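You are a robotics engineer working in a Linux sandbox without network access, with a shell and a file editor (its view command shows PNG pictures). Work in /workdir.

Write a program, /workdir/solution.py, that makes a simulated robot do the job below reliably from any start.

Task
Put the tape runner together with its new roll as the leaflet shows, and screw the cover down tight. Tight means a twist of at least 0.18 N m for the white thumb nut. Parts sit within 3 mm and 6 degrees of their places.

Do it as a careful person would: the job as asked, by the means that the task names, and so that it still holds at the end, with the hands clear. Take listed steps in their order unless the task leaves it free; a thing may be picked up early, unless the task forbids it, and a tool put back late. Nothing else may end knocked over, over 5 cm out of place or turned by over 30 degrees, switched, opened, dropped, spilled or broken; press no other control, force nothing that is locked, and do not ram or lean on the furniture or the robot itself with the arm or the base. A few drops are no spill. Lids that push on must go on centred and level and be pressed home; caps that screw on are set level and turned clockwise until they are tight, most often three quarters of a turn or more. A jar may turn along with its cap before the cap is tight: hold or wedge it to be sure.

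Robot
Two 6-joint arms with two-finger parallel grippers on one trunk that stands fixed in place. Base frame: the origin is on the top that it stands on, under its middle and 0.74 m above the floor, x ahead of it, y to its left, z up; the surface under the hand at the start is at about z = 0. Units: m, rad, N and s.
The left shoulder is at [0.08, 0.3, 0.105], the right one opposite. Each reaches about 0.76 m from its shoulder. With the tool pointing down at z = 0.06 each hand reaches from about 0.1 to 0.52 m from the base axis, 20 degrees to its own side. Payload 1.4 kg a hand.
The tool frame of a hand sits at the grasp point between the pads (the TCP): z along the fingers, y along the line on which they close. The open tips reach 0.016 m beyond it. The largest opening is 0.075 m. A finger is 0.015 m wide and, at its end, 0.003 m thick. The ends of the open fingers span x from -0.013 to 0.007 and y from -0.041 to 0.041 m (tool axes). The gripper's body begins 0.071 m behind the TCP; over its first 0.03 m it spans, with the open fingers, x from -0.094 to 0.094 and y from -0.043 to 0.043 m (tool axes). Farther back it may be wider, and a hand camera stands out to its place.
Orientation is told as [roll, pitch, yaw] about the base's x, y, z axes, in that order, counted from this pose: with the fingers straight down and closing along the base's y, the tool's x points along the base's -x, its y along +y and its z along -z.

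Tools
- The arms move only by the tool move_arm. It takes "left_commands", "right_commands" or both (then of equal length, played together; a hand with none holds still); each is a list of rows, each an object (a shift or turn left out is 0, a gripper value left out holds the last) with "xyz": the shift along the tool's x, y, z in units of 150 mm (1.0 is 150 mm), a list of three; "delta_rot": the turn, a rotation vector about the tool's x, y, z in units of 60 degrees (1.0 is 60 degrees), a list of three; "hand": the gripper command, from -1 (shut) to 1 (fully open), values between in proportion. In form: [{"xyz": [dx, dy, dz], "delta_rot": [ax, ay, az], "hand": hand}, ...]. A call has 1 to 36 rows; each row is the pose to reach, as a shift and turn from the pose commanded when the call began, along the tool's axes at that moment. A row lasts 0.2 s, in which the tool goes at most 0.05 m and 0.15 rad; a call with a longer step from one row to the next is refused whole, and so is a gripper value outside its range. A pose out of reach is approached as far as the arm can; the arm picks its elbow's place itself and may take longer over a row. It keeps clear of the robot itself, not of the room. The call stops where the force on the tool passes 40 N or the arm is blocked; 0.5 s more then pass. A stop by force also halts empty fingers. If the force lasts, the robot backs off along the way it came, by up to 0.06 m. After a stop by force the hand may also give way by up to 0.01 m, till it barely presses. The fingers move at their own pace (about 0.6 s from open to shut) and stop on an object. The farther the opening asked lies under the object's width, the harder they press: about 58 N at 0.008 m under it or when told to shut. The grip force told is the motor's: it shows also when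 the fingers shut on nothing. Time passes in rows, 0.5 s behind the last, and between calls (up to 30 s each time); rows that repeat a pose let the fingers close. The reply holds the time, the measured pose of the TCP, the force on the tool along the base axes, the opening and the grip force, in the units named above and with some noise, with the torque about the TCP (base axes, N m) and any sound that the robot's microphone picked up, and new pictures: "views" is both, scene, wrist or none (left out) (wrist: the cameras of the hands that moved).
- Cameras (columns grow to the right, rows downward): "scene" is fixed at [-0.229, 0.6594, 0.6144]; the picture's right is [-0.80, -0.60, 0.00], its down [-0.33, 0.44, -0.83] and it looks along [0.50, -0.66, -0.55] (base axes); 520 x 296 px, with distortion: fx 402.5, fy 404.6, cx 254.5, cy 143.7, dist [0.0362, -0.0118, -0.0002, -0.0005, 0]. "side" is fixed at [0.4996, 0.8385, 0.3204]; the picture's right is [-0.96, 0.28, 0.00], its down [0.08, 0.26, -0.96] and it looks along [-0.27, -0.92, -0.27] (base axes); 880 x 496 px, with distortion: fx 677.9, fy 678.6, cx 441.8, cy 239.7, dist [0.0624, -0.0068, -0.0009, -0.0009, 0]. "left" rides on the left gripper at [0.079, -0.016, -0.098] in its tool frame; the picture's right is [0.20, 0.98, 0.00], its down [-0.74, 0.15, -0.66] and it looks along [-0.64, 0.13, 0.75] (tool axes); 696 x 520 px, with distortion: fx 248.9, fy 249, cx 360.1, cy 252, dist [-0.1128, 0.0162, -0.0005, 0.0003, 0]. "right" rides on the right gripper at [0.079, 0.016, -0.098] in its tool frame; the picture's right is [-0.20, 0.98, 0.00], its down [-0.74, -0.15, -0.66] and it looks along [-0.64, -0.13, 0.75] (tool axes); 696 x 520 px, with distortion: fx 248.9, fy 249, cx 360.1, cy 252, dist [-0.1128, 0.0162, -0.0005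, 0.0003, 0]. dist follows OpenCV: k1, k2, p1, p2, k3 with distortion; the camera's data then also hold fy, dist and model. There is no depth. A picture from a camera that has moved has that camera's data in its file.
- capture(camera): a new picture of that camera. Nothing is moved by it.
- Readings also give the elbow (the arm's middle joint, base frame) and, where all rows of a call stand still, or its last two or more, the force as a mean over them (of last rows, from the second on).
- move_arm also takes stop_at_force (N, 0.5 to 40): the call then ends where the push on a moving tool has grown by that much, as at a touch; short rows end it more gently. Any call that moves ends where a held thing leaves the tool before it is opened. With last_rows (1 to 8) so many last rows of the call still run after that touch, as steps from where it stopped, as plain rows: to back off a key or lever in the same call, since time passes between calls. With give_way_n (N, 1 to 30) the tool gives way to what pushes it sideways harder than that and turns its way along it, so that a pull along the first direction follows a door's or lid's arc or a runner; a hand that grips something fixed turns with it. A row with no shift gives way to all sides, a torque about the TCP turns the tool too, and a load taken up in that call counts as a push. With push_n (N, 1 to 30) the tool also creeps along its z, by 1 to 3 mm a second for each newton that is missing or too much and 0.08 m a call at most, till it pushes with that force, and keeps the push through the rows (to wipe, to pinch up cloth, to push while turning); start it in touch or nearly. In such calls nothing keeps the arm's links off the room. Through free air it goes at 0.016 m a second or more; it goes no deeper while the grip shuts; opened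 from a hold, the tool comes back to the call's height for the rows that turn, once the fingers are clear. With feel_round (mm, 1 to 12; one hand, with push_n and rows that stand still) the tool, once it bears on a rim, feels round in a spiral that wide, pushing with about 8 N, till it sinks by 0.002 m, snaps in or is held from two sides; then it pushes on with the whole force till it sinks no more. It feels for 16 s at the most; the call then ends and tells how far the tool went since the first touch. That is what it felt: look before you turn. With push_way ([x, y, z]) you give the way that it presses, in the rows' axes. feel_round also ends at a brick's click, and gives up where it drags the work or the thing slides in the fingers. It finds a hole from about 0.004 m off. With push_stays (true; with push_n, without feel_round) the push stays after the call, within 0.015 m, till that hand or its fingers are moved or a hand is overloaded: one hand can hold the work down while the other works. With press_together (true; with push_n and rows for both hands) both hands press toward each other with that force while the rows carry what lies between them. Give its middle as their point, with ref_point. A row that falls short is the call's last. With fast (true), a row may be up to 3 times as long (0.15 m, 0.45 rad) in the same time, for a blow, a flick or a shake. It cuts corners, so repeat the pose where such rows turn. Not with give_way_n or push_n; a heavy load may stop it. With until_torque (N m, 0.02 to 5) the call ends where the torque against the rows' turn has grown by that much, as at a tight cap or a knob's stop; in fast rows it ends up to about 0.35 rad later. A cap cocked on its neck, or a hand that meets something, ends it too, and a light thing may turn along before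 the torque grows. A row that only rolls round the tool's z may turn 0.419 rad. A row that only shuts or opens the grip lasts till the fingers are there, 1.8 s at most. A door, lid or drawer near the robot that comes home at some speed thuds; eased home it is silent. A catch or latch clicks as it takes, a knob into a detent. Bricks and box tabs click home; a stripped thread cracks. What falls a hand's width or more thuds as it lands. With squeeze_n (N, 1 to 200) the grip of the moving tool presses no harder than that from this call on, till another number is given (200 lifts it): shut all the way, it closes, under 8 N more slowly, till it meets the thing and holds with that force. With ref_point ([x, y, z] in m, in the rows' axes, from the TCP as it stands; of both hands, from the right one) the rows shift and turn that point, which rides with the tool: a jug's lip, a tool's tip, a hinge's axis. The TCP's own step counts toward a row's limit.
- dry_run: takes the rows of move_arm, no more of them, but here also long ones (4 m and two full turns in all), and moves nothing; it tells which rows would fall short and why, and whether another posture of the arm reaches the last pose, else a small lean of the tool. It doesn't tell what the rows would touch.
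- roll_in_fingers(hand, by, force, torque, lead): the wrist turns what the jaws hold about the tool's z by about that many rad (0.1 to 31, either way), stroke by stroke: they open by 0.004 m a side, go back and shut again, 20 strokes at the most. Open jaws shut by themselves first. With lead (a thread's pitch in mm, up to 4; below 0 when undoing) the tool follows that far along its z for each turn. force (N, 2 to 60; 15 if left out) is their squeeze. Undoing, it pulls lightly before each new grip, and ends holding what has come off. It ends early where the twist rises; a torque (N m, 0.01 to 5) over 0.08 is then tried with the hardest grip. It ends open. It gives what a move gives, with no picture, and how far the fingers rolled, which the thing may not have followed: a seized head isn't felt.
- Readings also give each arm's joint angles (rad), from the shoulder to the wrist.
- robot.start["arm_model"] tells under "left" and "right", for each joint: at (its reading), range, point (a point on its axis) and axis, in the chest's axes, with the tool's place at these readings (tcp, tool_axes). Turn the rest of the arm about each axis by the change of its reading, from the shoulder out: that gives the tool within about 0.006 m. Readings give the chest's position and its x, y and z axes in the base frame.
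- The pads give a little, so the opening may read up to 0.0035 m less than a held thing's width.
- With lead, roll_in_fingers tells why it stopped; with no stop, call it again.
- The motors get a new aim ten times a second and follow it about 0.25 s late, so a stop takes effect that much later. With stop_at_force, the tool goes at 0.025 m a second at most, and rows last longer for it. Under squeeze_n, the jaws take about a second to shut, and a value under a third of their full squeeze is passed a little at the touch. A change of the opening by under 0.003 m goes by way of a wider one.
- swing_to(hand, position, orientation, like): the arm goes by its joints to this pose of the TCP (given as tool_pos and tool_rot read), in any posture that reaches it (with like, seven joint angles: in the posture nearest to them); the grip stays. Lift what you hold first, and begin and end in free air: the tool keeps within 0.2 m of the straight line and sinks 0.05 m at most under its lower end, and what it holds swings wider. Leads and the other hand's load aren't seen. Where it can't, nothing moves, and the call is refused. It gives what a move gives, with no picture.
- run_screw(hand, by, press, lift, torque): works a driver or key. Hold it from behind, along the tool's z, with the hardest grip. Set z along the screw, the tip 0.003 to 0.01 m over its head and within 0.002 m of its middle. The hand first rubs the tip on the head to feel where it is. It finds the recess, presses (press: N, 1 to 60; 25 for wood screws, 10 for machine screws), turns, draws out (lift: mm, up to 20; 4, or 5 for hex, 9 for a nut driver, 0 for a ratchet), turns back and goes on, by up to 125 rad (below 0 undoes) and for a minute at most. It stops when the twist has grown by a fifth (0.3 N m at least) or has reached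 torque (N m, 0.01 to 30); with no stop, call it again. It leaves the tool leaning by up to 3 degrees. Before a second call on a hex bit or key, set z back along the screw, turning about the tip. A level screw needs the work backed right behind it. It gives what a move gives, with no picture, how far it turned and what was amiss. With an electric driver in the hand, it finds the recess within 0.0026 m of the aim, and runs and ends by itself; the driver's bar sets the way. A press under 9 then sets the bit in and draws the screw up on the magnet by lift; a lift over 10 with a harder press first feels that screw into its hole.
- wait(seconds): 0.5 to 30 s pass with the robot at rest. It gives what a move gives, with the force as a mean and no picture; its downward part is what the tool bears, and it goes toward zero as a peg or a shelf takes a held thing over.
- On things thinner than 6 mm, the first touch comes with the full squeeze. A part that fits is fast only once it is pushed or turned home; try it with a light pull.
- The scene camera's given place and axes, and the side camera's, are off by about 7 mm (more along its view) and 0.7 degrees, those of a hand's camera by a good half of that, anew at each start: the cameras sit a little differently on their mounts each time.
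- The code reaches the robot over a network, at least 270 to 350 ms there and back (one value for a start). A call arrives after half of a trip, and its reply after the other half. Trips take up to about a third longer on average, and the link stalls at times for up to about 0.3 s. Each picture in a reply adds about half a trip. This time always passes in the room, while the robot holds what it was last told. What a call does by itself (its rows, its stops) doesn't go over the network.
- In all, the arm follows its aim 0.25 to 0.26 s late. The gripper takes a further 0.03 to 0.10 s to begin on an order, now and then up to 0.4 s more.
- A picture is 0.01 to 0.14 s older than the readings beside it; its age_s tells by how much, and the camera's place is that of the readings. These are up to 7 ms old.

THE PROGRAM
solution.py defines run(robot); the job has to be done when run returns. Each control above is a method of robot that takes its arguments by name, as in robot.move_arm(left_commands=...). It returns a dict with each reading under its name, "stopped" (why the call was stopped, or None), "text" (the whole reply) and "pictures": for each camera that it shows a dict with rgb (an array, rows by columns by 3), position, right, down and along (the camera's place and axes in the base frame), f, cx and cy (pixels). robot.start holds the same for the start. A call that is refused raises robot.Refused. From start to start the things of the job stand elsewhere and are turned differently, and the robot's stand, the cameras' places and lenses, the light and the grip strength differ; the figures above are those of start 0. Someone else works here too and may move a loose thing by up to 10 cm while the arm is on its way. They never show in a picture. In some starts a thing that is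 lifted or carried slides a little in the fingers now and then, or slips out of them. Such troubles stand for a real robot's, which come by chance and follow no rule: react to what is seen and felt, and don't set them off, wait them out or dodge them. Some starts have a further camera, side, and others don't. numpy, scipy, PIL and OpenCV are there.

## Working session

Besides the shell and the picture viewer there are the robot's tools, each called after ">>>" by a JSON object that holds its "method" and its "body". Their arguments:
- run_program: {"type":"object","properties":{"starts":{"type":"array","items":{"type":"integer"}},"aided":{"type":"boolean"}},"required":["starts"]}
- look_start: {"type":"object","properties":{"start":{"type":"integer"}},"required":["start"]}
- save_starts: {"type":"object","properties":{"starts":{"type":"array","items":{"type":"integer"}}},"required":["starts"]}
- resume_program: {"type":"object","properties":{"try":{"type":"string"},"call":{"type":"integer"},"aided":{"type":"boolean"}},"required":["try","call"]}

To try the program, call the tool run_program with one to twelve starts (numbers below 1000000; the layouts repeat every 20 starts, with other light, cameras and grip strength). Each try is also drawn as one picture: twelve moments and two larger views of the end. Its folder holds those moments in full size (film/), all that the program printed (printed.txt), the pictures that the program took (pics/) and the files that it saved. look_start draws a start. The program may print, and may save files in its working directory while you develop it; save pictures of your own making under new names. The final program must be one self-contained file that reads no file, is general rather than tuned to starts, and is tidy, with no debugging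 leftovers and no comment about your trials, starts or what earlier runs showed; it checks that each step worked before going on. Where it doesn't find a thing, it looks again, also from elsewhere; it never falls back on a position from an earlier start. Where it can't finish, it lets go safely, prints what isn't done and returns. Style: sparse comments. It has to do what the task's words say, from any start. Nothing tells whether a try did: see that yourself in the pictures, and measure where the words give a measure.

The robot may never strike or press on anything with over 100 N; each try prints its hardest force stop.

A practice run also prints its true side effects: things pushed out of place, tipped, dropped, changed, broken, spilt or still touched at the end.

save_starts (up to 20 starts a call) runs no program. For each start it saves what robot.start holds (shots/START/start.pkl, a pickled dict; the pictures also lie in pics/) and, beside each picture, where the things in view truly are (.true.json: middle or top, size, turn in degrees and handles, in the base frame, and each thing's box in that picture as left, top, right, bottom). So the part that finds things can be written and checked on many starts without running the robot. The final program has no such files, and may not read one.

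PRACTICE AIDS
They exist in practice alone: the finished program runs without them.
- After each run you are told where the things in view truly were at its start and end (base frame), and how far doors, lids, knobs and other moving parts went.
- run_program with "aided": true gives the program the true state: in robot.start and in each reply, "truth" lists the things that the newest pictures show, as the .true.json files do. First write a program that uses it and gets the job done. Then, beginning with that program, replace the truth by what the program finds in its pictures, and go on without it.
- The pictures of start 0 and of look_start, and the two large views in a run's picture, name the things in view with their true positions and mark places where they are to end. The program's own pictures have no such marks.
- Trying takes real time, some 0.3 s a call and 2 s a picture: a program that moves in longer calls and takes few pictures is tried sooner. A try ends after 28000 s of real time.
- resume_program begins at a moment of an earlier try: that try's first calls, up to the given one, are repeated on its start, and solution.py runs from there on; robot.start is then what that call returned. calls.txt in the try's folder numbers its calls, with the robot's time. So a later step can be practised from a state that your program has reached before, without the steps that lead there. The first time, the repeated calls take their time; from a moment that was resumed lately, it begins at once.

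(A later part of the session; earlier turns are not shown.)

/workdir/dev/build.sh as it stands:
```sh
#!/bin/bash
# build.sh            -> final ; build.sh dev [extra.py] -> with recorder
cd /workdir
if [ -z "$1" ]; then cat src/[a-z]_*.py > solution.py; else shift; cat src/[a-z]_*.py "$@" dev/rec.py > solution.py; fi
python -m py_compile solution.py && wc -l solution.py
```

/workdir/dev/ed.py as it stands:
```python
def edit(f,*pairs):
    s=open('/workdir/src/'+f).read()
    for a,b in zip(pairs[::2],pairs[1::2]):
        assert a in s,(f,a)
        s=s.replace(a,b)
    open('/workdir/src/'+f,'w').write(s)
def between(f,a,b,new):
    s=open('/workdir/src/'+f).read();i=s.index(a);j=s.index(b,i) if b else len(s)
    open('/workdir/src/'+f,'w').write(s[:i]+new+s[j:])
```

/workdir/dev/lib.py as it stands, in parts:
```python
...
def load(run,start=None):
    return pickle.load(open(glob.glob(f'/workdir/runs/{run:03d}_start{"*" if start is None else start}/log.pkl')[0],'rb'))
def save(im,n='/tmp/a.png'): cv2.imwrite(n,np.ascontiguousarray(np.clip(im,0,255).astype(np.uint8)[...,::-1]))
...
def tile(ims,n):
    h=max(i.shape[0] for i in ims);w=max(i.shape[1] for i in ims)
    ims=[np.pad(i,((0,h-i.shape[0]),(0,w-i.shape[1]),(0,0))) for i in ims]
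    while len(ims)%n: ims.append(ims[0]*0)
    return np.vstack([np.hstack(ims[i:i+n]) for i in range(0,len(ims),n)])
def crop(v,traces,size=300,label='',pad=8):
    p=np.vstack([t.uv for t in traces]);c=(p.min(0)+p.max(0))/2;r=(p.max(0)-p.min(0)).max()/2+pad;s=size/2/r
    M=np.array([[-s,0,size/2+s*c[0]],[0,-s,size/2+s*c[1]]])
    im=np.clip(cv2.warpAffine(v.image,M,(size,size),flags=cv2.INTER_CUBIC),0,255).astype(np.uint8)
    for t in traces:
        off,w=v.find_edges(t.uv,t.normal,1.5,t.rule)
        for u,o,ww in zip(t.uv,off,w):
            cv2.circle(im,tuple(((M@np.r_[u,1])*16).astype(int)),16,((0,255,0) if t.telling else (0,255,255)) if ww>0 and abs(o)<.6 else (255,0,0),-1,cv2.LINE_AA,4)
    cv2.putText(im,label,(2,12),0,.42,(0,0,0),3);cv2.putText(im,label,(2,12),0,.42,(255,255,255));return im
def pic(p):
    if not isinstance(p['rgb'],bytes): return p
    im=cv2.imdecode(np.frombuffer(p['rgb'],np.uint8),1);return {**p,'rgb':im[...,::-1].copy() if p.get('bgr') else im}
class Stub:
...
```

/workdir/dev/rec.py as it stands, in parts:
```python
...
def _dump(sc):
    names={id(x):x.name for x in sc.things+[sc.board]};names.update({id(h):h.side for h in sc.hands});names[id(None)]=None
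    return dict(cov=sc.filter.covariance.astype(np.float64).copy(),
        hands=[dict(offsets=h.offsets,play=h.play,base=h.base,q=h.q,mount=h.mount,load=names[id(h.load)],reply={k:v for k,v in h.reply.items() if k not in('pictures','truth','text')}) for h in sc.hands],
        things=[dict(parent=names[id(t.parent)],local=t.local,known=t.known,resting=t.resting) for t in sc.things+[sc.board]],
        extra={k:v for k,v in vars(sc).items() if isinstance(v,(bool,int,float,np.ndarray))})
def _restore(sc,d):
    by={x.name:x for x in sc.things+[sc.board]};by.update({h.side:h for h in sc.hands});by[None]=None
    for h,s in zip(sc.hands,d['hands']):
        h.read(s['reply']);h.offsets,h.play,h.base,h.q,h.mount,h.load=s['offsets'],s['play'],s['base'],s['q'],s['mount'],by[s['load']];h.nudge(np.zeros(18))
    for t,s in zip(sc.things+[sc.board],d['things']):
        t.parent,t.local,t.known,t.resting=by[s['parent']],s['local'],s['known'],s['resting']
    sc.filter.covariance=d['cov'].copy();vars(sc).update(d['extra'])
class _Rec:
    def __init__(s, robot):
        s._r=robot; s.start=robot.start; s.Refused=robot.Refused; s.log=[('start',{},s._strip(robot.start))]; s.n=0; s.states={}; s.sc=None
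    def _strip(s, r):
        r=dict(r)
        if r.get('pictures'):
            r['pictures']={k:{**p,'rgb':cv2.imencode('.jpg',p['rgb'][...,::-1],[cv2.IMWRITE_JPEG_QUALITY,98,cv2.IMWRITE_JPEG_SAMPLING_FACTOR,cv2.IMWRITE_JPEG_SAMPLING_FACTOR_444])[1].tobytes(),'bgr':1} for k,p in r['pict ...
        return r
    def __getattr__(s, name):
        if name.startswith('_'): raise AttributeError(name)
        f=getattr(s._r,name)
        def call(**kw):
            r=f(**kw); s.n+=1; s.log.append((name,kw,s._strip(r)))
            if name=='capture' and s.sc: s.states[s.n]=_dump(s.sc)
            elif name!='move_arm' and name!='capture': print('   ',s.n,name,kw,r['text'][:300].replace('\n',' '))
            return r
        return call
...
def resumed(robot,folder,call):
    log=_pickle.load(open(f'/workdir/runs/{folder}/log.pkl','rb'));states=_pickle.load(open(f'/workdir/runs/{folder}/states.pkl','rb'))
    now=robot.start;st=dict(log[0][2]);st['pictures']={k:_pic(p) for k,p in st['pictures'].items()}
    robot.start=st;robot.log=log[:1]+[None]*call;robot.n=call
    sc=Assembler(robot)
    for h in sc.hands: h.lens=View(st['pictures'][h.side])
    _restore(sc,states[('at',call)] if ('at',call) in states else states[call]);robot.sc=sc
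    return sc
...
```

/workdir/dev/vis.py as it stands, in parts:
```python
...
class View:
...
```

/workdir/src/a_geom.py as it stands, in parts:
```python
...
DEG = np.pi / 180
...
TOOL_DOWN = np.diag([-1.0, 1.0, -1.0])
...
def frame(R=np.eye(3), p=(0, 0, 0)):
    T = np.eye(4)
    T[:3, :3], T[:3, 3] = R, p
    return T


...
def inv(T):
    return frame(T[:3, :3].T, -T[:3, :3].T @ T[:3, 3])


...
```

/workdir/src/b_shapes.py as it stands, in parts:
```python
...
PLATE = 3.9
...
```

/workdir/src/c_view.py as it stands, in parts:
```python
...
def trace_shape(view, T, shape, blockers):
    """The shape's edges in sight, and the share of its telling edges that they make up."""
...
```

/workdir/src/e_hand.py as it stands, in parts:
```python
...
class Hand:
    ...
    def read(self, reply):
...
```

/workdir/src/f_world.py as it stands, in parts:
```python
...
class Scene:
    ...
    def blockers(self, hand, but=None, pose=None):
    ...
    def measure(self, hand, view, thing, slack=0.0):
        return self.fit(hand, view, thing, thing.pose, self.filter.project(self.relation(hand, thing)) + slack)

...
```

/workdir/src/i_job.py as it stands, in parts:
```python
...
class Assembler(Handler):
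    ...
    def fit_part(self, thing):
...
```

```bash
cd /workdir; tail -n +15 runs/009_start0/trace.txt | cut -c1-200
```

```text
#8 fit_part small wheel
#8 approach small wheel .
   plan small wheel cost0.8 left pitch 0->-0 yaw -66->-51 to [279.  54.  12.] 0.3s
   9 mv l n14 at [457. 336.  73.] short [ 0.8 -0.8  1.7] [ 0.4 -0.3 -0.9] F[-3.4 -0.3 -0.2] w31.8  
   10 see small wheel True q0.95 sc0.59 sh1.00 su0 d[-0.  -0.2  0. ] [-0.  -0.  -0.1] tilt0.1r 
#10 pick left small wheel [-1.  2. 27.]
   11 mv l n2 at [459. 333.  53.] short [-1.6  2.2  0. ] [-0.2  0.1  0.5] F[ 1.7 -0.4  0.2] w31.8  
   12 see small wheel True q0.94 sc0.59 sh0.99 su0 d[ 0.1  0.1 -0.1] [-0. -0. -0.] tilt0.1r 
   13 mv l n2 at [457. 336.  36.] short [ 0.6 -0.1 -1. ] [-0.1  0.   0.2] F[-2.3  0.1 -0.9] w31.8  
   14 see small wheel True q0.87 sc0.59 sh0.80 su1 d[-0.1 -0.2  0.2] [ 0.  -0.   0.1] tilt0.1r 
   15 mv l n1 at [459. 336.  36.] short [-0.5 -0.2 -0.9] [-0.2 -0.   0.3] F[-0.4  0.3  0.3] w31.8  
   16 grip (0,) -> 14.6 F[ 1.4 -0.5  1.1] 
#16 hold left small wheel
   17 mv l n19 at [279.  57.  73.] short [-1.3 -0.9  1.5] [-0.  0. -0.] F[ 0.5 -1.   0.3] w14.5  misfit [ 0.3 -1.4 32.9] [-0.   0.1  0. ]
#17 line_up left small wheel 0.0255
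   18 see case True q0.95 sc0.66 sh0.78 su1 d[ 0.1  0.  -0.1] [0. 0. 0.] tilt0.0r 
   18 see small wheel True q0.97 sc0.55 sh0.70 su0 d[ 0.2  0.  -0.1] [ 0.  -0.2 -0.7] tilt0.4 misfit [ 1.3 -1.3 32.1] [-0.4 -0.1  0. ]
   19 mv l n2 at [278.  56.  67.] short [-0.   0.5 -1.3] [-0.   0.5 -0. ] F[ 0.1 -0.1  1.5] w14.5  misfit [-0.5 -0.3 26.8] [-0.5 -0.   0. ]
   20 see case True q0.96 sc0.70 sh0.80 su1 d[ 0.  -0.  -0.1] [0. 0. 0.] tilt0.0r 
   20 see small wheel True q0.96 sc0.55 sh0.70 su0 d[ 0.1 -0.  -0.1] [ 0.  -0.1 -0. ] tilt0.6 misfit [ 0.4 -0.9 27.1] [-0.6  0.1  0. ]
   21 mv l n1 at [278.  56.  64.] short [-0.3 -0.1  0.9] [-0.1  0.  -0.1] F[-0.9  0.2  0.8] w14.5  misfit [ 0.2 -0.3 24.6] [-0.  -0.1  0. ]
   22 see case True q0.96 sc0.67 sh0.81 su1 d[ 0.  -0.  -0.1] [0. 0. 0.] tilt0.0r 
   22 see small wheel True q0.96 sc0.56 sh0.70 su0 d[ 0.1 -0.  -0.1] [ 0.  -0.1 -0. ] tilt0.2 misfit [-0.1 -0.4 24.5] [-0.2 -0.1  0. ]
   23 mv l n4 at [278.  56.  58.] short [-0.   0.4 -1. ] [ 0.  -0.1 -0.1] F[-0.1  0.1  0.6] w14.5  misfit [-0.4  0.  18.5] [0.1 0.  0. ]
   24 see case True q0.95 sc0.69 sh0.80 su1 d[ 0.   0.  -0.1] [0. 0. 0.] tilt0.0r 
   24 see small wheel True q0.95 sc0.54 sh0.70 su0 d[ 0.1  0.  -0.1] [-0.  -0.1 -0.1] tilt0.1 misfit [-0.6  0.1 18.9] [-0.1  0.1  0. ]
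   25 mv l n10 at [278.  56.  40.] short [-0.3 -0.1 -0.6] [ 0.1  0.1 -0.1] F[ 0.1 -0.7  3.2] w14.5  misfit [ 0.1 -0.4  0.7] [-0.1  0.1  0. ]
#25 release left case
   26 grip (0.026000000000000002,) -> 26.7 F[ 0.   0.1 -0.1] 
   27 mv l n4 at [278.  55.  78.] short [0.2 1.3 1.9] [-0.1 -0.1  0.2] F[ 0.2  0.7 -0.3] w26.7  
   28 see case True q0.98 sc0.72 sh0.94 su0 d[ 0.   0.  -0.1] [0. 0. 0.] tilt0.1r 
   28 see small wheel True q0.99 sc0.66 sh1.00 su2 d[ 0.6 -0.9 -1.2] [-0.3 -0.7  0.1] tilt0.9 misfit [0.1 0.5 1.8] [-0.8  0.4  0. ]
#28 fit_part large wheel
#28 approach large wheel .
   plan large wheel cost0.9 left pitch -8->-8 yaw -32->-47 to [279.   4.  12.] 0.7s
   29 mv l n5 at [415.  50.  75.] short [ 0.3  0.3 -1. ] [ 0.4 -0.3  0.5] F[-3.4  1.9 -0.5] w40.5  
   30 detect large wheel [361.  -5.  21.] tilt0.1r
   30 see large wheel True q0.98 sc0.67 sh1.00 su0 d[ 26.1 -75.2  -3.3] [0.1 0.  0. ] tilt0.1r 
   plan large wheel cost0.9 right pitch -8->-8 yaw 42->57 to [279.   4.  12.] 1.1s
   31 mv l n18 at [198. 338. 142.] short [ 1.9  1.9 -2.3] [-0.1  0.2 -0.8] F[2.2 0.4 1.4] w40.5  
   32 mv r n19 at [355. -13.  72.] short [-0.8  2.5  2. ] [ 0.1 -0.2  0.6] F[-2.  -2.8 -0.8] w40.0  
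   33 see large wheel True q0.97 sc0.56 sh0.95 su1 d[-0.1  0.  -0.2] [ 0.1 -0.   0. ] tilt0.1r 
#33 pick right large wheel [-3. -3. 27.]
   34 mv r n2 at [358.  -8.  55.] short [-1.9 -0.8 -2. ] [-0.2 -0.   0.2] F[-1.3 -0.9  0.3] w40.0  
   35 see large wheel True q0.97 sc0.58 sh0.93 su0 d[-0.   0.1 -0. ] [ 0. -0.  0.] tilt0.1r 
   36 mv r n2 at [357.  -6.  34.] short [ 1.4 -0.9  0.5] [ 0.1 -0.2 -0.2] F[-0.7 -1.1 -0.6] w40.0  
   37 see large wheel True q0.91 sc0.55 sh0.82 su0 d[ 0.1 -0.  -0. ] [-0. -0. -0.] tilt0.1r 
   38 grip (0,) -> 23.1 F[-0.4 -1.1 -0.1] 
#38 hold right large wheel
   39 mv r n11 at [275.   1.  93.] short [ 2.3 -0.1  1.3] [ 0.1 -0.3  0.2] F[ 0.6 -0.5 -0.5] w23.1  misfit [-0.2  2.4 55.3] [0.3 0.2 0. ]
#39 line_up right large wheel 0.0476
   40 see case True q0.96 sc0.62 sh0.71 su1 d[ 0.1 -0.1 -0.2] [0. 0. 0.] tilt0.1r 
   40 see large wheel True q0.80 sc0.64 sh0.83 su0 d[-0.  -0.  -0.1] [ 0.  -0.   0.1] tilt0.3 misfit [-0.8  2.1 55.6] [0.2 0.2 0. ]
   41 mv r n3 at [277.   1.  87.] short [-0.3 -0.3 -1.9] [-0.3  0.1 -0.2] F[-0.3  0.1 -0.7] w23.1  misfit [ 0.4 -0.3 49.5] [-0.1 -0.3  0. ]
   42 see case True q0.93 sc0.58 sh0.72 su1 d[ 0.1 -0.1 -0.1] [0. 0. 0.] tilt0.0r 
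   42 see large wheel True q0.82 sc0.62 sh0.83 su0 d[ 0.   0.  -0.1] [-0. -0. -0.] tilt0.3 misfit [ 0.8  0.5 49.6] [-0.1 -0.3  0. ]
   43 mv r n1 at [277.   2.  86.] short [-0.1 -0.5 -0.7] [-0.2  0.1  0.1] F[-0.2  0.1  0.6] w23.1  misfit [ 0.6 -0.1 48.3] [-0.1 -0.2  0. ]
   44 see case True q0.93 sc0.57 sh0.71 su0 d[ 0.1 -0.1 -0.1] [0. 0. 0.] tilt0.0r 
   44 see large wheel True q0.82 sc0.62 sh0.83 su0 d[ 0.   0.  -0.1] [-0. -0. -0.] tilt0.3 misfit [ 0.7  0.2 48.7] [-0.1 -0.3  0. ]
   45 mv r n5 at [277.   2.  76.] short [-0.  -0.5  1. ] [ 0.  0. -0.] F[ 0.9  0.4 -0.3] w22.6  misfit [ 0.5 -0.  38.6] [-0.  0.  0.]
   46 see case True q0.93 sc0.61 sh0.69 su0 d[ 0.1 -0.  -0.1] [0. 0. 0.] tilt0.0r 
   46 see large wheel True q0.81 sc0.60 sh0.82 su0 d[ 0.  0. -0.] [-0.  -0.1  0. ] tilt0.1 misfit [ 0.2 -0.3 38.7] [-0.1  0.1  0. ]
   47 mv r n20 at [277.   1.  39.] short [-0.4  0.2 -1.3] [0.2 0.1 0.1] F[-0.5  1.1  2.6] w22.6  misfit [-0.3 -0.5  1.3] [-0.1  0.2  0. ]
#47 release right case
   48 grip (0.034,) -> 33.8 F[-0.9 -2.  -0.5] 
   49 mv r n4 at [275.  -2.  75.] short [-1.  -1.1  3. ] [-0. -0.  0.] F[-0.2  0.5 -1.3] w33.8  
   50 see case True q0.90 sc0.60 sh0.84 su1 d[ 0.1 -0.1 -0.1] [-0.  0.  0.] tilt0.1r 
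   50 see large wheel True q0.96 sc0.48 sh0.91 su1 d[-0.2  0.  -0.7] [ 0.6 -1.2 -0.1] tilt1.2 misfit [-0.1 -0.5  1.9] [-1.2 -0.4  0. ]
```

```bash
cd /workdir; python - <<'E'
import sys; sys.path.insert(0,'/workdir/dev')
from ed import *
between('i_job.py','SEATS = ','class Assembler','''SEATS = {"small wheel": ("drive", 5.2, [26.4]), "large wheel": ("post", 5.2, [48.5]),
         "spool": ("drive", 9.2, [30.2]), "tape roll": ("post", 9.2, [48.5, 30.2]),
         "guide roller": ("guide", 5.2, [26.4]), "nose roller": ("nose", 5.2, [26.4]),
         "cover": ("post", PLATE, [30.2, 20.5, 9]), "thumb nut": ("post", PLATE + 31, [48.5])}


''')
E
cat > dev/x6.py <<'E'
def run(robot):
    sc=resumed(robot,'009_start0',50)
    for p in sc.parts[2:7]: sc.fit_part(p)
E
dev/build.sh dev dev/x6.py
```

```text
1712 solution.py
```

>>> {"method": "resume_program", "body": {"try": "009_start0", "call": 50, "aided": true}}

```text
start 0: the program ran to its end; ended at 209 s after 72 calls; force stops 0; side effects: runner guide is still touched; picture: runs/010_start0/film.png
truly, at the start (base frame, m): tape runner case middle [0.28, 0.048, 0.033], turned -90.0 degrees; large drive wheel middle [0.424, 0.046, 0.021], turned -133.0 degrees; small drive wheel middle [0.459, 0.333, 0.021], turned -79.0 degrees; new tape roll middle [0.21, 0.296, 0.016], turned 146.0 degrees; red winding spool middle [0.384, 0.203, 0.016], turned -56.0 degrees; black nose roller middle [0.195, -0.03, 0.018], turned 76.0 degrees; green guide roller middle [0.16, -0.185, 0.01], turned -94.0 degrees; tape runner cover middle [0.366, -0.196, 0.031], turned -122.0 degrees; white thumb nut middle [0.229, -0.09, 0.015], turned 99.0 degrees; runner project board middle [0.32, 0.04, 0.004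], turned -90.0 degrees; leaflet middle [0.586, 0.045, 0.133], turned -90.0 degrees
truly, at the end (base frame, m): tape runner case middle [0.28, 0.049, 0.033], turned -90.0 degrees; large drive wheel middle [0.28, 0.005, 0.026], turned -119.0 degrees; small drive wheel middle [0.28, 0.056, 0.026], turned -64.0 degrees; new tape roll middle [0.28, 0.004, 0.026], turned 130.0 degrees; red winding spool middle [0.28, 0.056, 0.026], turned -102.0 degrees; black nose roller middle [0.195, -0.03, 0.018], turned 76.0 degrees; green guide roller middle [0.285, 0.097, 0.052], turned -19.0 degrees; tape runner cover middle [0.366, -0.196, 0.031], turned -122.0 degrees; white thumb nut middle [0.229, -0.09, 0.015], turned 99.0 degrees; runner project board middle [0.32, 0.04, 0.004], turned -90.0 degrees; leaflet middle [0.586, 0.045, 0.133], turned -90.0 degrees
Traceback (most recent call last):
<run_path>.Setback: the guide roller and the case are not both in sight
calls 122 pics 31 cpu 10
```

```bash
cd /workdir; cat runs/010_*/trace.txt | grep -v 'see case True q0.[89]' | cut -c1-170
```

```text
#50 fit_part spool
#50 approach spool .
   plan spool cost0.8 left pitch -0->0 yaw -15->-61 to [279.  55.  18.] 0.5s
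   51 mv r n20 at [ 203. -341.  141.] short [-2.8  1.1 -0.5] [ 0.   0.4 -0.2] F[ 1.3 -0.3  1.2] w33.8  
   52 mv l n11 at [379. 202.  66.] short [1.9 0.9 1.5] [-0.  -0.2  0.6] F[-3.3 -0.4 -0.8] w46.4  
   53 see spool True q0.92 sc0.71 sh1.00 su1 d[-0.1  0.2 -0.1] [ 0. -0. -0.] tilt0.1r 
#53 pick left spool [-2.  1. 20.]
   54 mv l n2 at [382. 204.  47.] short [-0.8 -0.6 -0.7] [-0.1 -0.1 -0. ] F[ 0.2 -0.8  1.3] w46.4  
   55 see spool True q0.92 sc0.69 sh1.00 su2 d[-0.8  0.6  0.3] [-0.  -0.1  0. ] tilt0.1r 
   56 mv l n2 at [380. 204.  28.] short [ 1.  -0.5  0.3] [-0.  -0.1 -0.1] F[-0.5  0.6  0.2] w46.4  
   57 see spool True q0.89 sc0.59 sh1.00 su1 d[-0.4  0.   0.1] [-0. -0. -0.] tilt0.1r 
   58 grip (0,) -> 28.4 F[ 1.4 -0.4  2.1] 
#58 hold left spool
   59 mv l n14 at [277.  57.  69.] short [-0.2  1.5  1.4] [-0.1  0.  -0.6] F[ 1.6 -2.4  0.5] w28.4  misfit [-1.2 -0.2 31.6] [ 0.  -0.1  0. ]
#59 line_up left spool 0.0240
   60 see spool True q0.94 sc0.63 sh0.60 su0 d[-0.1 -0.   0.1] [0.  0.1 0.2] tilt0.3 misfit [-0.6 -1.5 31.1] [-0.1 -0.3  0. ]
   61 mv l n2 at [278.  58.  62.] short [-0.6 -0.3  0.1] [-0.3  0.1  0.1] F[ 1.8 -1.9  0.5] w28.4  misfit [ 0.4 -0.6 23.9] [-0.1 -0.3  0. ]
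   62 see spool True q0.97 sc0.64 sh0.59 su0 d[-0.1  0.   0.1] [-0.   0.1  0.1] tilt0.3 misfit [ 0.3 -0.8 24. ] [-0.1 -0.3  0. ]
   63 mv l n1 at [277.  58.  61.] short [ 0.3 -0.3  0.3] [ 0.  -0.1  0.2] F[ 0.5 -2.2  0.5] w28.4  misfit [ 0.2  0.4 23.7] [0.1 0.  0. ]
   64 see spool True q0.98 sc0.65 sh0.59 su0 d[-0.  0.  0.] [ 0. -0. -0.] tilt0.1 misfit [ 0.3  0.1 23.5] [-0.  0.  0.]
   65 mv l n4 at [277.  60.  55.] short [-0.3 -1.4 -1.4] [ 0.1  0.1 -0.1] F[ 0.  -0.6  0.3] w28.4  misfit [ 1.4 -0.3 17.4] [-0.1  0.1  0. ]
   66 see spool True q0.97 sc0.63 sh0.64 su0 d[ 0. -0. -0.] [0. 0. 0.] tilt0.3 misfit [ 0.4  0.2 17.7] [-0.2  0.2  0. ]
   67 mv l n9 at [277.  58.  38.] short [ 0.3  0.3 -0.2] [-0.2  0.   0.2] F[ 0.9 -0.1  0.5] w28.4  misfit [-0.3  0.3  0.2] [-0.  -0.2  0. ]
#67 release left case
   68 grip (0.04,) -> 40.4 F[-1.   2.2 -0.2] 
   69 mv l n4 at [277.  58.  75.] short [-0.5  0.2  2.7] [ 0. -0. -0.] F[ 0.3 -0.5 -1. ] w40.4  
   70 see spool True q0.98 sc0.68 sh1.00 su0 d[ 0.2  0.2 -0.3] [-0.3 -1.  -0.1] tilt0.9 misfit [0.2 0.  0.4] [-0.8  0.5  0. ]
#70 fit_part tape roll
#70 approach tape roll .
   plan tape roll cost0.9 left pitch -0->0 yaw -53->-68 to [279.   4.  18.] 0.4s
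   71 mv l n11 at [206. 298.  68.] short [ 1.   0.6 -0.1] [ 0.1 -0.3 -0.1] F[ 1.4 -0.6  1.4] w70.2  
   72 see tape roll True q0.89 sc0.60 sh1.00 su7 d[ 0.4 -1.3  0.2] [ 0.1  0.1 -0.2] tilt0.1r 
#72 pick left tape roll [-2.  2. 20.]
   73 mv l n2 at [208. 299.  47.] short [-0.8 -0.4 -0.6] [ 0.3 -0.  -0.1] F[-0.2 -0.4  1.1] w70.2  
   74 see tape roll True q0.88 sc0.66 sh1.00 su4 d[ 0.5 -0.8  0.2] [ 0.1  0.1 -0.1] tilt0.1r 
   75 mv l n2 at [207. 298.  28.] short [ 0.2  0.7 -0.1] [0.1 0.2 0.1] F[-0.2  0.6  0.7] w70.2  
   76 see tape roll True q0.88 sc0.71 sh1.00 su1 d[ 0.  -0.3 -0.2] [0. 0. 0.] tilt0.1r 
   77 grip (0,) -> 51.8 F[-0.9 -0.2  0. ] 
#77 hold left tape roll
   78 mv l n22 at [276.   6.  91.] short [ 1.4  0.8 -1.7] [0.3 0.2 0.4] F[0.  0.  0.4] w51.8  misfit [-0.7  1.6 53. ] [-0.2  0.3  0. ]
#78 line_up left tape roll 0.0423
   79 see case True q1.00 sc0.77 sh0.73 su1 d[-0. -0.  0.] [ 0.  0. -0.] tilt0.1r 
   79 see tape roll True q0.97 sc0.60 sh0.79 su2 d[ 0.6 -0.1 -0.5] [ 0.3  0.2 -0.1] tilt0.3 misfit [-0.9  1.2 54.2] [-0.2  0.3  0. ]
   80 mv l n4 at [278.   7.  79.] short [-0.3 -0.5  0.2] [-0.3  0.1 -0.4] F[-0.2  0.5  0.8] w51.8  misfit [ 0.6 -0.3 42.1] [-0.1 -0.3  0. ]
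   81 see case True q1.00 sc0.77 sh0.72 su1 d[-0. -0.  0.] [ 0.  0. -0.] tilt0.1r 
   81 see tape roll True q0.98 sc0.62 sh0.79 su0 d[ 0.1 -0.1 -0.2] [0.1 0.  0.2] tilt0.2 misfit [-0.1  0.4 42.4] [ 0.  -0.2  0. ]
   82 mv l n5 at [279.   7.  71.] short [-1.1 -1.4  0.1] [-0.2 -0.2 -0.2] F[ 1.  -0.5  0. ] w51.8  misfit [ 1.4 -1.  34.2] [ 0.2 -0.2  0. ]
#82 line_up left tape roll 0.0240
   83 see case True q1.00 sc0.76 sh0.72 su0 d[-0. -0.  0.] [ 0. -0. -0.] tilt0.1r 
   83 see tape roll True q0.98 sc0.67 sh0.79 su0 d[ 0.1 -0.  -0.1] [0.1 0.  0.2] tilt0.3 misfit [ 1.3 -1.  33.9] [ 0.2 -0.2  0. ]
   84 mv l n3 at [278.   7.  59.] short [-0.5 -0.8  1.9] [-0.  -0.   0.1] F[ 2.5 -2.3 -0.4] w51.8  misfit [ 0.8 -0.4 22.1] [ 0. -0.  0.]
   85 see case True q1.00 sc0.76 sh0.70 su0 d[-0. -0.  0.] [ 0. -0. -0.] tilt0.1r 
   85 see tape roll True q0.99 sc0.73 sh0.80 su0 d[ 0.  -0.  -0.1] [0.1 0.  0.1] tilt0.2 misfit [ 1.4 -1.  21.7] [ 0.1 -0.   0. ]
   86 mv l n1 at [279.   6.  60.] short [-0.7 -0.3  0.6] [ 0.1 -0.   0.1] F[ 0.   0.2 -0.8] w51.8  misfit [ 0.3 -0.7 23.4] [0.  0.1 0. ]
   87 see case True q1.00 sc0.75 sh0.71 su1 d[-0. -0.  0.] [ 0.  0. -0.] tilt0.1r 
   87 see tape roll True q0.98 sc0.74 sh0.80 su0 d[ 0. -0. -0.] [0.  0.  0.1] tilt0.1 misfit [ 0.6 -1.5 23.4] [0.  0.1 0. ]
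   88 mv l n1 at [279.   6.  62.] short [-0.8  0.2 -1. ] [0.2 0.1 0.1] F[-0.2 -0.6 -1.6] w51.8  misfit [-0.3 -0.8 25. ] [-0.1  0.2  0. ]
   89 see case True q1.00 sc0.78 sh0.71 su0 d[-0. -0.  0.] [ 0. -0. -0.] tilt0.1r 
   89 see tape roll True q0.98 sc0.72 sh0.80 su0 d[ 0. -0. -0.] [0. 0. 0.] tilt0.2 misfit [-0.1 -1.2 25. ] [-0.1  0.2  0. ]
   90 mv l n1 at [277.   6.  61.] short [ 0.8  0.3 -0.2] [-0.  -0.1  0. ] F[ 1.5 -1.8  0.1] w51.8  misfit [-0.3  0.9 24.2] [ 0.1 -0.   0. ]
   91 see case True q1.00 sc0.75 sh0.71 su0 d[-0. -0.  0.] [ 0. -0. -0.] tilt0.1r 
   91 see tape roll True q0.98 sc0.73 sh0.80 su0 d[ 0. -0. -0.] [0. 0. 0.] tilt0.2 misfit [-0.   0.8 24.2] [ 0.1 -0.1  0. ]
   92 mv l n5 at [278.   6.  55.] short [ 0.2 -0.3 -2.3] [-0.1  0.1 -0.1] F[ 0.8 -1.3  1.2] w51.8  misfit [ 0.4  0.1 18.3] [-0.1 -0.1  0. ]
   93 mv l n2 at [278.   4.  60.] short [0.1 1.4 1.8] [0.1 0.2 0.1] F[ 0.3  2.1 -1.4] w51.8  misfit [-1.5  0.  23.2] [-0.2  0.1  0. ]
#93 line_up left tape roll 0.0240
   94 see case True q1.00 sc0.78 sh0.71 su0 d[ 0. -0. -0.] [ 0.  0. -0.] tilt0.1r 
   94 see tape roll True q0.98 sc0.72 sh0.80 su0 d[ 0. -0. -0.] [0. 0. 0.] tilt0.2 misfit [-1.5 -0.4 23.2] [-0.2  0.1  0. ]
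   95 mv l n1 at [277.   6.  61.] short [0.6 0.  0.1] [-0.1 -0.  -0. ] F[-0.9  1.4 -1.3] w51.8  misfit [ 0.   0.7 23.9] [ 0.  -0.1  0. ]
   96 see case True q1.00 sc0.78 sh0.71 su0 d[ 0. -0. -0.] [ 0.  0. -0.] tilt0.1r 
   96 see tape roll True q0.98 sc0.74 sh0.80 su0 d[ 0. -0. -0.] [ 0. -0.  0.] tilt0.1 misfit [-0.3  0.4 23.9] [-0.  -0.1  0. ]
   97 mv l n4 at [277.   6.  54.] short [ 0.5 -0.7 -1.2] [-0.2 -0.1 -0. ] F[-0.2  0.9  0.8] w51.8  misfit [ 0.7  0.5 17.2] [ 0.1 -0.2  0. ]
   98 see case True q1.00 sc0.77 sh0.71 su0 d[-0. -0. -0.] [-0.  0.  0.] tilt0.1r 
   98 see tape roll True q0.99 sc0.73 sh0.80 su0 d[ 0. -0. -0.] [0. 0. 0.] tilt0.2 misfit [ 0.4  0.8 17.4] [ 0.1 -0.2  0. ]
   99 mv l n9 at [278.   6.  38.] short [-0.3 -0.  -1. ] [-0.2 -0.1 -0.1] F[-0.6 -0.4  2.4] w51.8  misfit [ 0.1 -0.3  1. ] [ 0.1 -0.2  0. ]
#99 release left case
   100 grip (0.064,) -> 63.8 F[-0.9 -0.4  1.1] 
   101 mv l n4 at [277.   6.  75.] short [ 0.7 -0.1  2.9] [-0.1 -0.   0.1] F[-0.5  0.3 -0.5] w63.8  
   102 see tape roll False q0.30 sc0.70 sh1.00 su1 d[0. 0. 0.] [0. 0. 0.] tilt0.3 misfit [ 0.1 -0.4  0.9] [ 0.1 -0.2  0. ]
#102 fit_part guide roller
#102 approach guide roller .
   plan guide roller cost1.2 right pitch -8->-8 yaw -8->67 to [284.  94.  14.] 0.7s
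   103 mv l n18 at [200. 340. 140.] short [ 0.3 -0.4  0.3] [0.1 0.3 0.2] F[ 1.  -0.6  0.6] w63.8  
   104 mv r n10 at [ 147. -185.   64.] short [ 2.  -0.5 -1.3] [-0.4 -0.7  0.1] F[0.4 0.1 1.7] w29.9  
   105 see guide roller True q0.79 sc0.54 sh1.00 su4 d[-0.4 -0.2 -0.5] [ 0.1 -0.  -0.1] tilt0.0r 
#105 pick right guide roller [-4.  1. 24.]
   106 mv r n2 at [ 152. -186.   41.] short [-0.8 -0.1 -0.2] [-0.   0.3  0.3] F[0.1 0.5 0.5] w29.9  
   107 see guide roller True q0.81 sc0.55 sh1.00 su6 d[ 0.9 -0.7  0.1] [0.  0.1 0.2] tilt0.1r 
   108 mv r n2 at [ 154. -187.   23.] short [-0.1 -0.  -0.2] [-0.1 -0.   0.3] F[-0.4  0.5  0.9] w29.9  
   109 see guide roller True q0.78 sc0.46 sh1.00 su0 d[ 0.3  0.  -0.1] [-0.   0.   0.1] tilt0.1r 
   110 grip (0,) -> 12.9 F[-1.1 -0.1  0.8] 
#110 hold right guide roller
   111 mv r n20 at [283.  88.  71.] short [-1.2  1.9 -1.8] [0.2 0.4 0.4] F[0.3 0.6 0.4] w12.9  misfit [-2.3 -1.5 35.1] [-0.4  0.1  0. ]
#111 line_up right guide roller 0.0242
   112 see guide roller True q0.69 sc0.46 sh0.31 su0 d[ 0.3 -0.1 -0.1] [ 0.   0.3 -0.1] tilt0.8 misfit [-3.3 -4.6 34.2] [-0.6  0.6  0. ]
   113 mv r n3 at [282.  91.  59.] short [-0.1 -0.2  1.4] [ 0.5  0.1 -0.5] F[0.8 2.2 1.6] w12.9  misfit [ 0.  -0.1 22.8] [-0.1  0.5  0. ]
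   114 see guide roller True q0.62 sc0.36 sh0.31 su0 d[ 0.1 -0.  -0. ] [ 0.   0.1 -0.1] tilt0.7 misfit [-0.5 -1.4 22.5] [-0.2  0.6  0. ]
   115 mv r n1 at [281.  91.  59.] short [ 0.9 -0.7  0.9] [-0.2 -0.4  0.1] F[ 0.4  0.8 -0.5] w12.9  misfit [ 0.7  1.  23.3] [ 0.4 -0.2  0. ]
   116 see guide roller True q0.62 sc0.41 sh0.31 su0 d[ 0.1 -0.   0.1] [-0.   0.6 -0.1] tilt0.8 misfit [ 0.6  0.8 22.7] [0.5 0.5 0. ]
   117 mv r n1 at [280.  91.  61.] short [ 1.2 -0.1 -0.6] [-0.2 -0.1 -0.1] F[2.  3.  0.5] w12.9  misfit [ 0.2  1.2 24.8] [ 0.1 -0.2  0. ]
   118 see guide roller True q0.61 sc0.41 sh0.31 su0 d[-0. -0.  0.] [ 0.  -0.  -0.1] tilt0.2 misfit [ 0.3  1.1 24.2] [ 0.1 -0.2  0. ]
   119 mv r n1 at [281.  90.  60.] short [0.2 0.5 0. ] [-0.2 -0.1  0.2] F[1.7 1.8 0.6] w12.9  misfit [-0.5  0.2 24.2] [ 0.1 -0.2  0. ]
   120 see guide roller True q0.63 sc0.41 sh0.31 su0 d[-0.  -0.   0.1] [-0.  -0.  -0.1] tilt0.2 misfit [ 0.3  1.1 24.2] [ 0.1 -0.2  0. ]
   121 mv r n1 at [282.  92.  63.] short [-0.8 -1.9 -2.2] [-0.4  0.2  0.1] F[-1.5 -3.2 -0.8] w12.9  misfit [ 2.1 -0.9 26.5] [-0.2 -0.4  0. ]
   122 see guide roller False q0.51 sc0.40 sh0.31 su0 d[0. 0. 0.] [0. 0. 0.] tilt0.5 misfit [ 2.8 -0.5 26.7] [-0.2 -0.5  0. ]
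Traceback (most recent call last):
  File "solution.py", line 1707, in run
    try: _run(rec)
         ~~~~^^^^^
  File "solution.py", line 1604, in run
    for p in sc.parts[2:7]: sc.fit_part(p)
                            ~~~~~~~~~~~^^^
  File "solution.py", line 1654, in g
    print(f'#{REC.n} {name}',*map(_fmt,a));return f(self,*a,**k)
                                                  ~^^^^^^^^^^^^^
  File "solution.py", line 1597, in fit_part
    self.thread(hand, thing)
    ~~~~~~~~~~~^^^^^^^^^^^^^
  File "solution.py", line 1580, in thread
    self.line_up(hand, thing, mouth + 3 * MM)
    ~~~~~~~~~~~~^^^^^^^^^^^^^^^^^^^^^^^^^^^^^
  File "solution.py", line 1654, in g
    print(f'#{REC.n} {name}',*map(_fmt,a));return f(self,*a,**k)
                                                  ~^^^^^^^^^^^^^
  File "solution.py", line 1566, in line_up
    raise Setback(f"the {thing.name} and the case are not both in sight")
<run_path>.Setback: the guide roller and the case are not both in sight
```

```bash
cd /workdir/dev; cat >> lib.py <<'E'
_rec=open('/workdir/dev/rec.py').read()
exec(_rec[:_rec.index('class _Rec')])
class Run:
    def __init__(s,run,start=None):
        s.dir=os.path.dirname(glob.glob(f'/workdir/runs/{run:03d}_start{"*" if start is None else start}/log.pkl')[0])
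        s.log=pickle.load(open(s.dir+'/log.pkl','rb'));s.states=pickle.load(open(s.dir+'/states.pkl','rb'))
        st=s.log[0][2];s.sc=Assembler(Stub(st))
        for h in s.sc.hands: h.lens=View(pic(st['pictures'][h.side]))
    def at(s,n):
        "state just before picture n is studied"
        _restore(s.sc,s.states[n]);side=s.log[n][1]['camera']
        return s.sc,s.sc.hands[side=='right'],View(pic(s.log[n][2]['pictures'][side]))
    def thing(s,name): return next(t for t in s.sc.things+[s.sc.board] if t.name.startswith(name))
    def show(s,n,name,size=400,pad=25,raw=False):
        sc,h,v=s.at(n);t=s.thing(name);f=sc.measure(h,v,t)
        tr=trace_shape(v,f.T,t.shape,sc.blockers(h,t))[0]
        if not tr: tr=trace_shape(v,f.T,t.shape,[])[0]
        return crop(v,tr,size,f'{n} q{f.quality:.2f} sc{f.score:.2f} sh{f.share:.2f} n{f.count}',pad,raw)
E
sed -i "s/def crop(v,traces,size=300,label='',pad=8):/def crop(v,traces,size=300,label='',pad=8,raw=False):/; s/^    for t in traces:\$/    for t in [] if raw else traces:/" lib.py
python - <<'E'
from lib import *
np.set_printoptions(precision=2,suppress=True,linewidth=200)
r=Run(10)
save(tile([r.show(n,t,raw=raw) for raw in (0,1) for n,t in ((102,'tape'),(109,'guide'),(112,'guide'),(122,'guide'))],4))
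l=r.log;h=r.sc.hands
def rd(rep,s): return frame(Rotation.from_euler('xyz',rep[s+'_tool_rot']).as_matrix()@TOOL_DOWN,rep[s+'_tool_pos'])
M={x.side:inv(rd(l[0][2],x.side))@x.lens.told for x in h}
last={}
for n in range(78,123):
    c,kw,rep=l[n]
    if c=='move_arm':
        s=list(kw)[0].split('_')[0];row=kw[s+'_commands'][-1];T=rd(rep,s)
        if s in last and 'xyz' in row:
            d=last[s][:3,:3]@row['xyz']*150;print(n,s,'asked',d,'got',(T[:3,3]-last[s][:3,3])*1000,'rows',len(kw[s+'_commands']),'t',rep['t'],np.array(rep[s+'_joint angles'])/DEG)
        last[s]=T
    else:
        s=kw['camera'];T=View(pic(rep['pictures'][s])).told@inv(M[s]);print('     pic drift',(T[:3,3]-last[s][:3,3])*1000)
E
```

```text
     pic drift [ 0.07 -0.05  0.12]
80 left asked [  1.07   0.65 -11.96] got [  1.8   0.9 -11.9] rows 6 t 148.2 [ 55.29  30.6    0.    75.4   72.59  90.3  -12.49]
     pic drift [-0.24 -0.19 -0.04]
82 left asked [ 0.29  0.11 -8.06] got [ 1.2  1.1 -8.2] rows 7 t 151.1 [ 55.    30.71   0.    77.18  70.82  90.18 -12.61]
     pic drift [-0.18 -0.02 -0.13]
84 left asked [-1.24 -1.33 -9.9 ] got [ -0.8  -0.7 -12. ] rows 5 t 153.6 [ 55.18  30.6    0.    79.93  67.78  90.18 -12.49]
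     pic drift [-0.19 -0.01 -0.1 ]
86 left asked [-0.99 -1.37  2.34] got [-0.3 -1.   1.6] rows 3 t 155.7 [ 55.29  30.6    0.    79.53  68.12  90.18 -12.49]
     pic drift [ 0.09 -0.15  0.04]
88 left asked [-1.52 -0.63  0.64] got [-0.6 -0.8  1.6] rows 3 t 157.9 [ 55.41  30.6    0.    79.18  68.41  90.18 -12.49]
     pic drift [-0.11 -0.3   0.11]
90 left asked [-1.2   0.02 -0.97] got [-1.9 -0.1 -0.8] rows 3 t 160.0 [ 55.69  30.48   0.    79.53  68.3   90.18 -12.32]
     pic drift [ 0.24 -0.16  0.02]
92 left asked [ 0.63 -0.06 -8.22] got [ 0.7  0.2 -6.1] rows 7 t 162.9 [ 55.58  30.6    0.    80.67  66.81  90.41 -12.2 ]
93 left asked [ 0.26 -0.28  6.68] got [ 0.2 -1.7  4.9] rows 3 t 164.3 [ 55.69  30.6    0.    79.58  67.78  90.41 -12.2 ]
     pic drift [ 0.18 -0.09  0.08]
95 left asked [-0.34  1.44  0.8 ] got [-0.9  1.3  0.7] rows 3 t 166.5 [ 55.69  30.6    0.    79.53  68.18  90.41 -12.2 ]
     pic drift [ 0.37 -0.06  0.25]
97 left asked [ 0.34  0.22 -7.88] got [ 0.1  0.6 -6.8] rows 6 t 169.2 [ 55.69  30.71   0.    80.9   66.81  90.41 -12.2 ]
     pic drift [ 0.11 -0.03 -0.02]
99 left asked [  0.59  -0.48 -17.39] got [  1.   -0.5 -16.3] rows 11 t 172.9 [ 55.58  31.68   0.    83.19  63.48  90.41 -12.2 ]
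101 left asked [ 0.05  0.38 39.98] got [-0.7  0.5 37.1] rows 5 t 176.2 [ 55.58  30.42   0.    76.78  71.39  90.41 -12.32]
     pic drift [0.09 0.14 0.02]
103 left asked [-75.41 339.01  62.98] got [-75.6 339.9  62.5] rows 19 t 182.3 [-15.53 -18.39   0.   116.6   81.02  90.81  -0.29]
     pic drift [-0.08  0.01 -0.16]
106 right asked [  6.26  -0.68 -23.07] got [  6.7  -0.7 -22.7] rows 3 t 187.7 [ 45.89 -26.53   0.   142.78  56.89  95.23  55.98]
     pic drift [-0.5  -0.23 -0.43]
108 right asked [  3.02  -0.98 -18.49] got [  2.4  -1.2 -18.5] rows 3 t 190.0 [ 44.98 -24.92   0.   146.28  51.68  95.11  55.18]
     pic drift [ 0.02 -0.21 -0.72]
111 right asked [128.06 274.85  48.21] got [127.7 273.4  49.8] rows 21 t 197.4 [60.5  44.4   0.   53.97 71.51 88.18 -3.9 ]
     pic drift [ 0.12 -0.54 -0.44]
113 right asked [-4.4   3.17 -9.83] got [ -3.2   3.2 -11.3] rows 5 t 200.0 [61.02 44.52  0.   56.49 68.93 87.89 -3.78]
     pic drift [ 0.02 -0.63 -0.53]
115 right asked [-1.26  0.24  1.75] got [-1.5  0.7  0.5] rows 3 t 202.2 [60.91 44.    0.   57.18 68.3  87.2  -3.5 ]
     pic drift [ 0.25 -0.52 -0.19]
117 right asked [ 0.62 -0.8   1.47] got [-0.5 -0.6  1.8] rows 3 t 204.4 [61.02 42.8   0.   58.9  67.09 87.2  -3.5 ]
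     pic drift [-0.08 -0.52 -0.31]
119 right asked [ 1.11 -0.19  0.02] got [ 1.1 -0.8  0. ] rows 3 t 206.5 [60.79 42.8   0.   58.9  67.09 87.2  -3.61]
     pic drift [ 0.26 -0.24 -0.56]
121 right asked [ 1.05 -0.19  0.  ] got [2.  1.8 2.1] rows 3 t 208.6 [60.68 43.2   0.   57.81 67.49 87.2  -3.61]
     pic drift [ 0.06 -0.42 -0.65]
```

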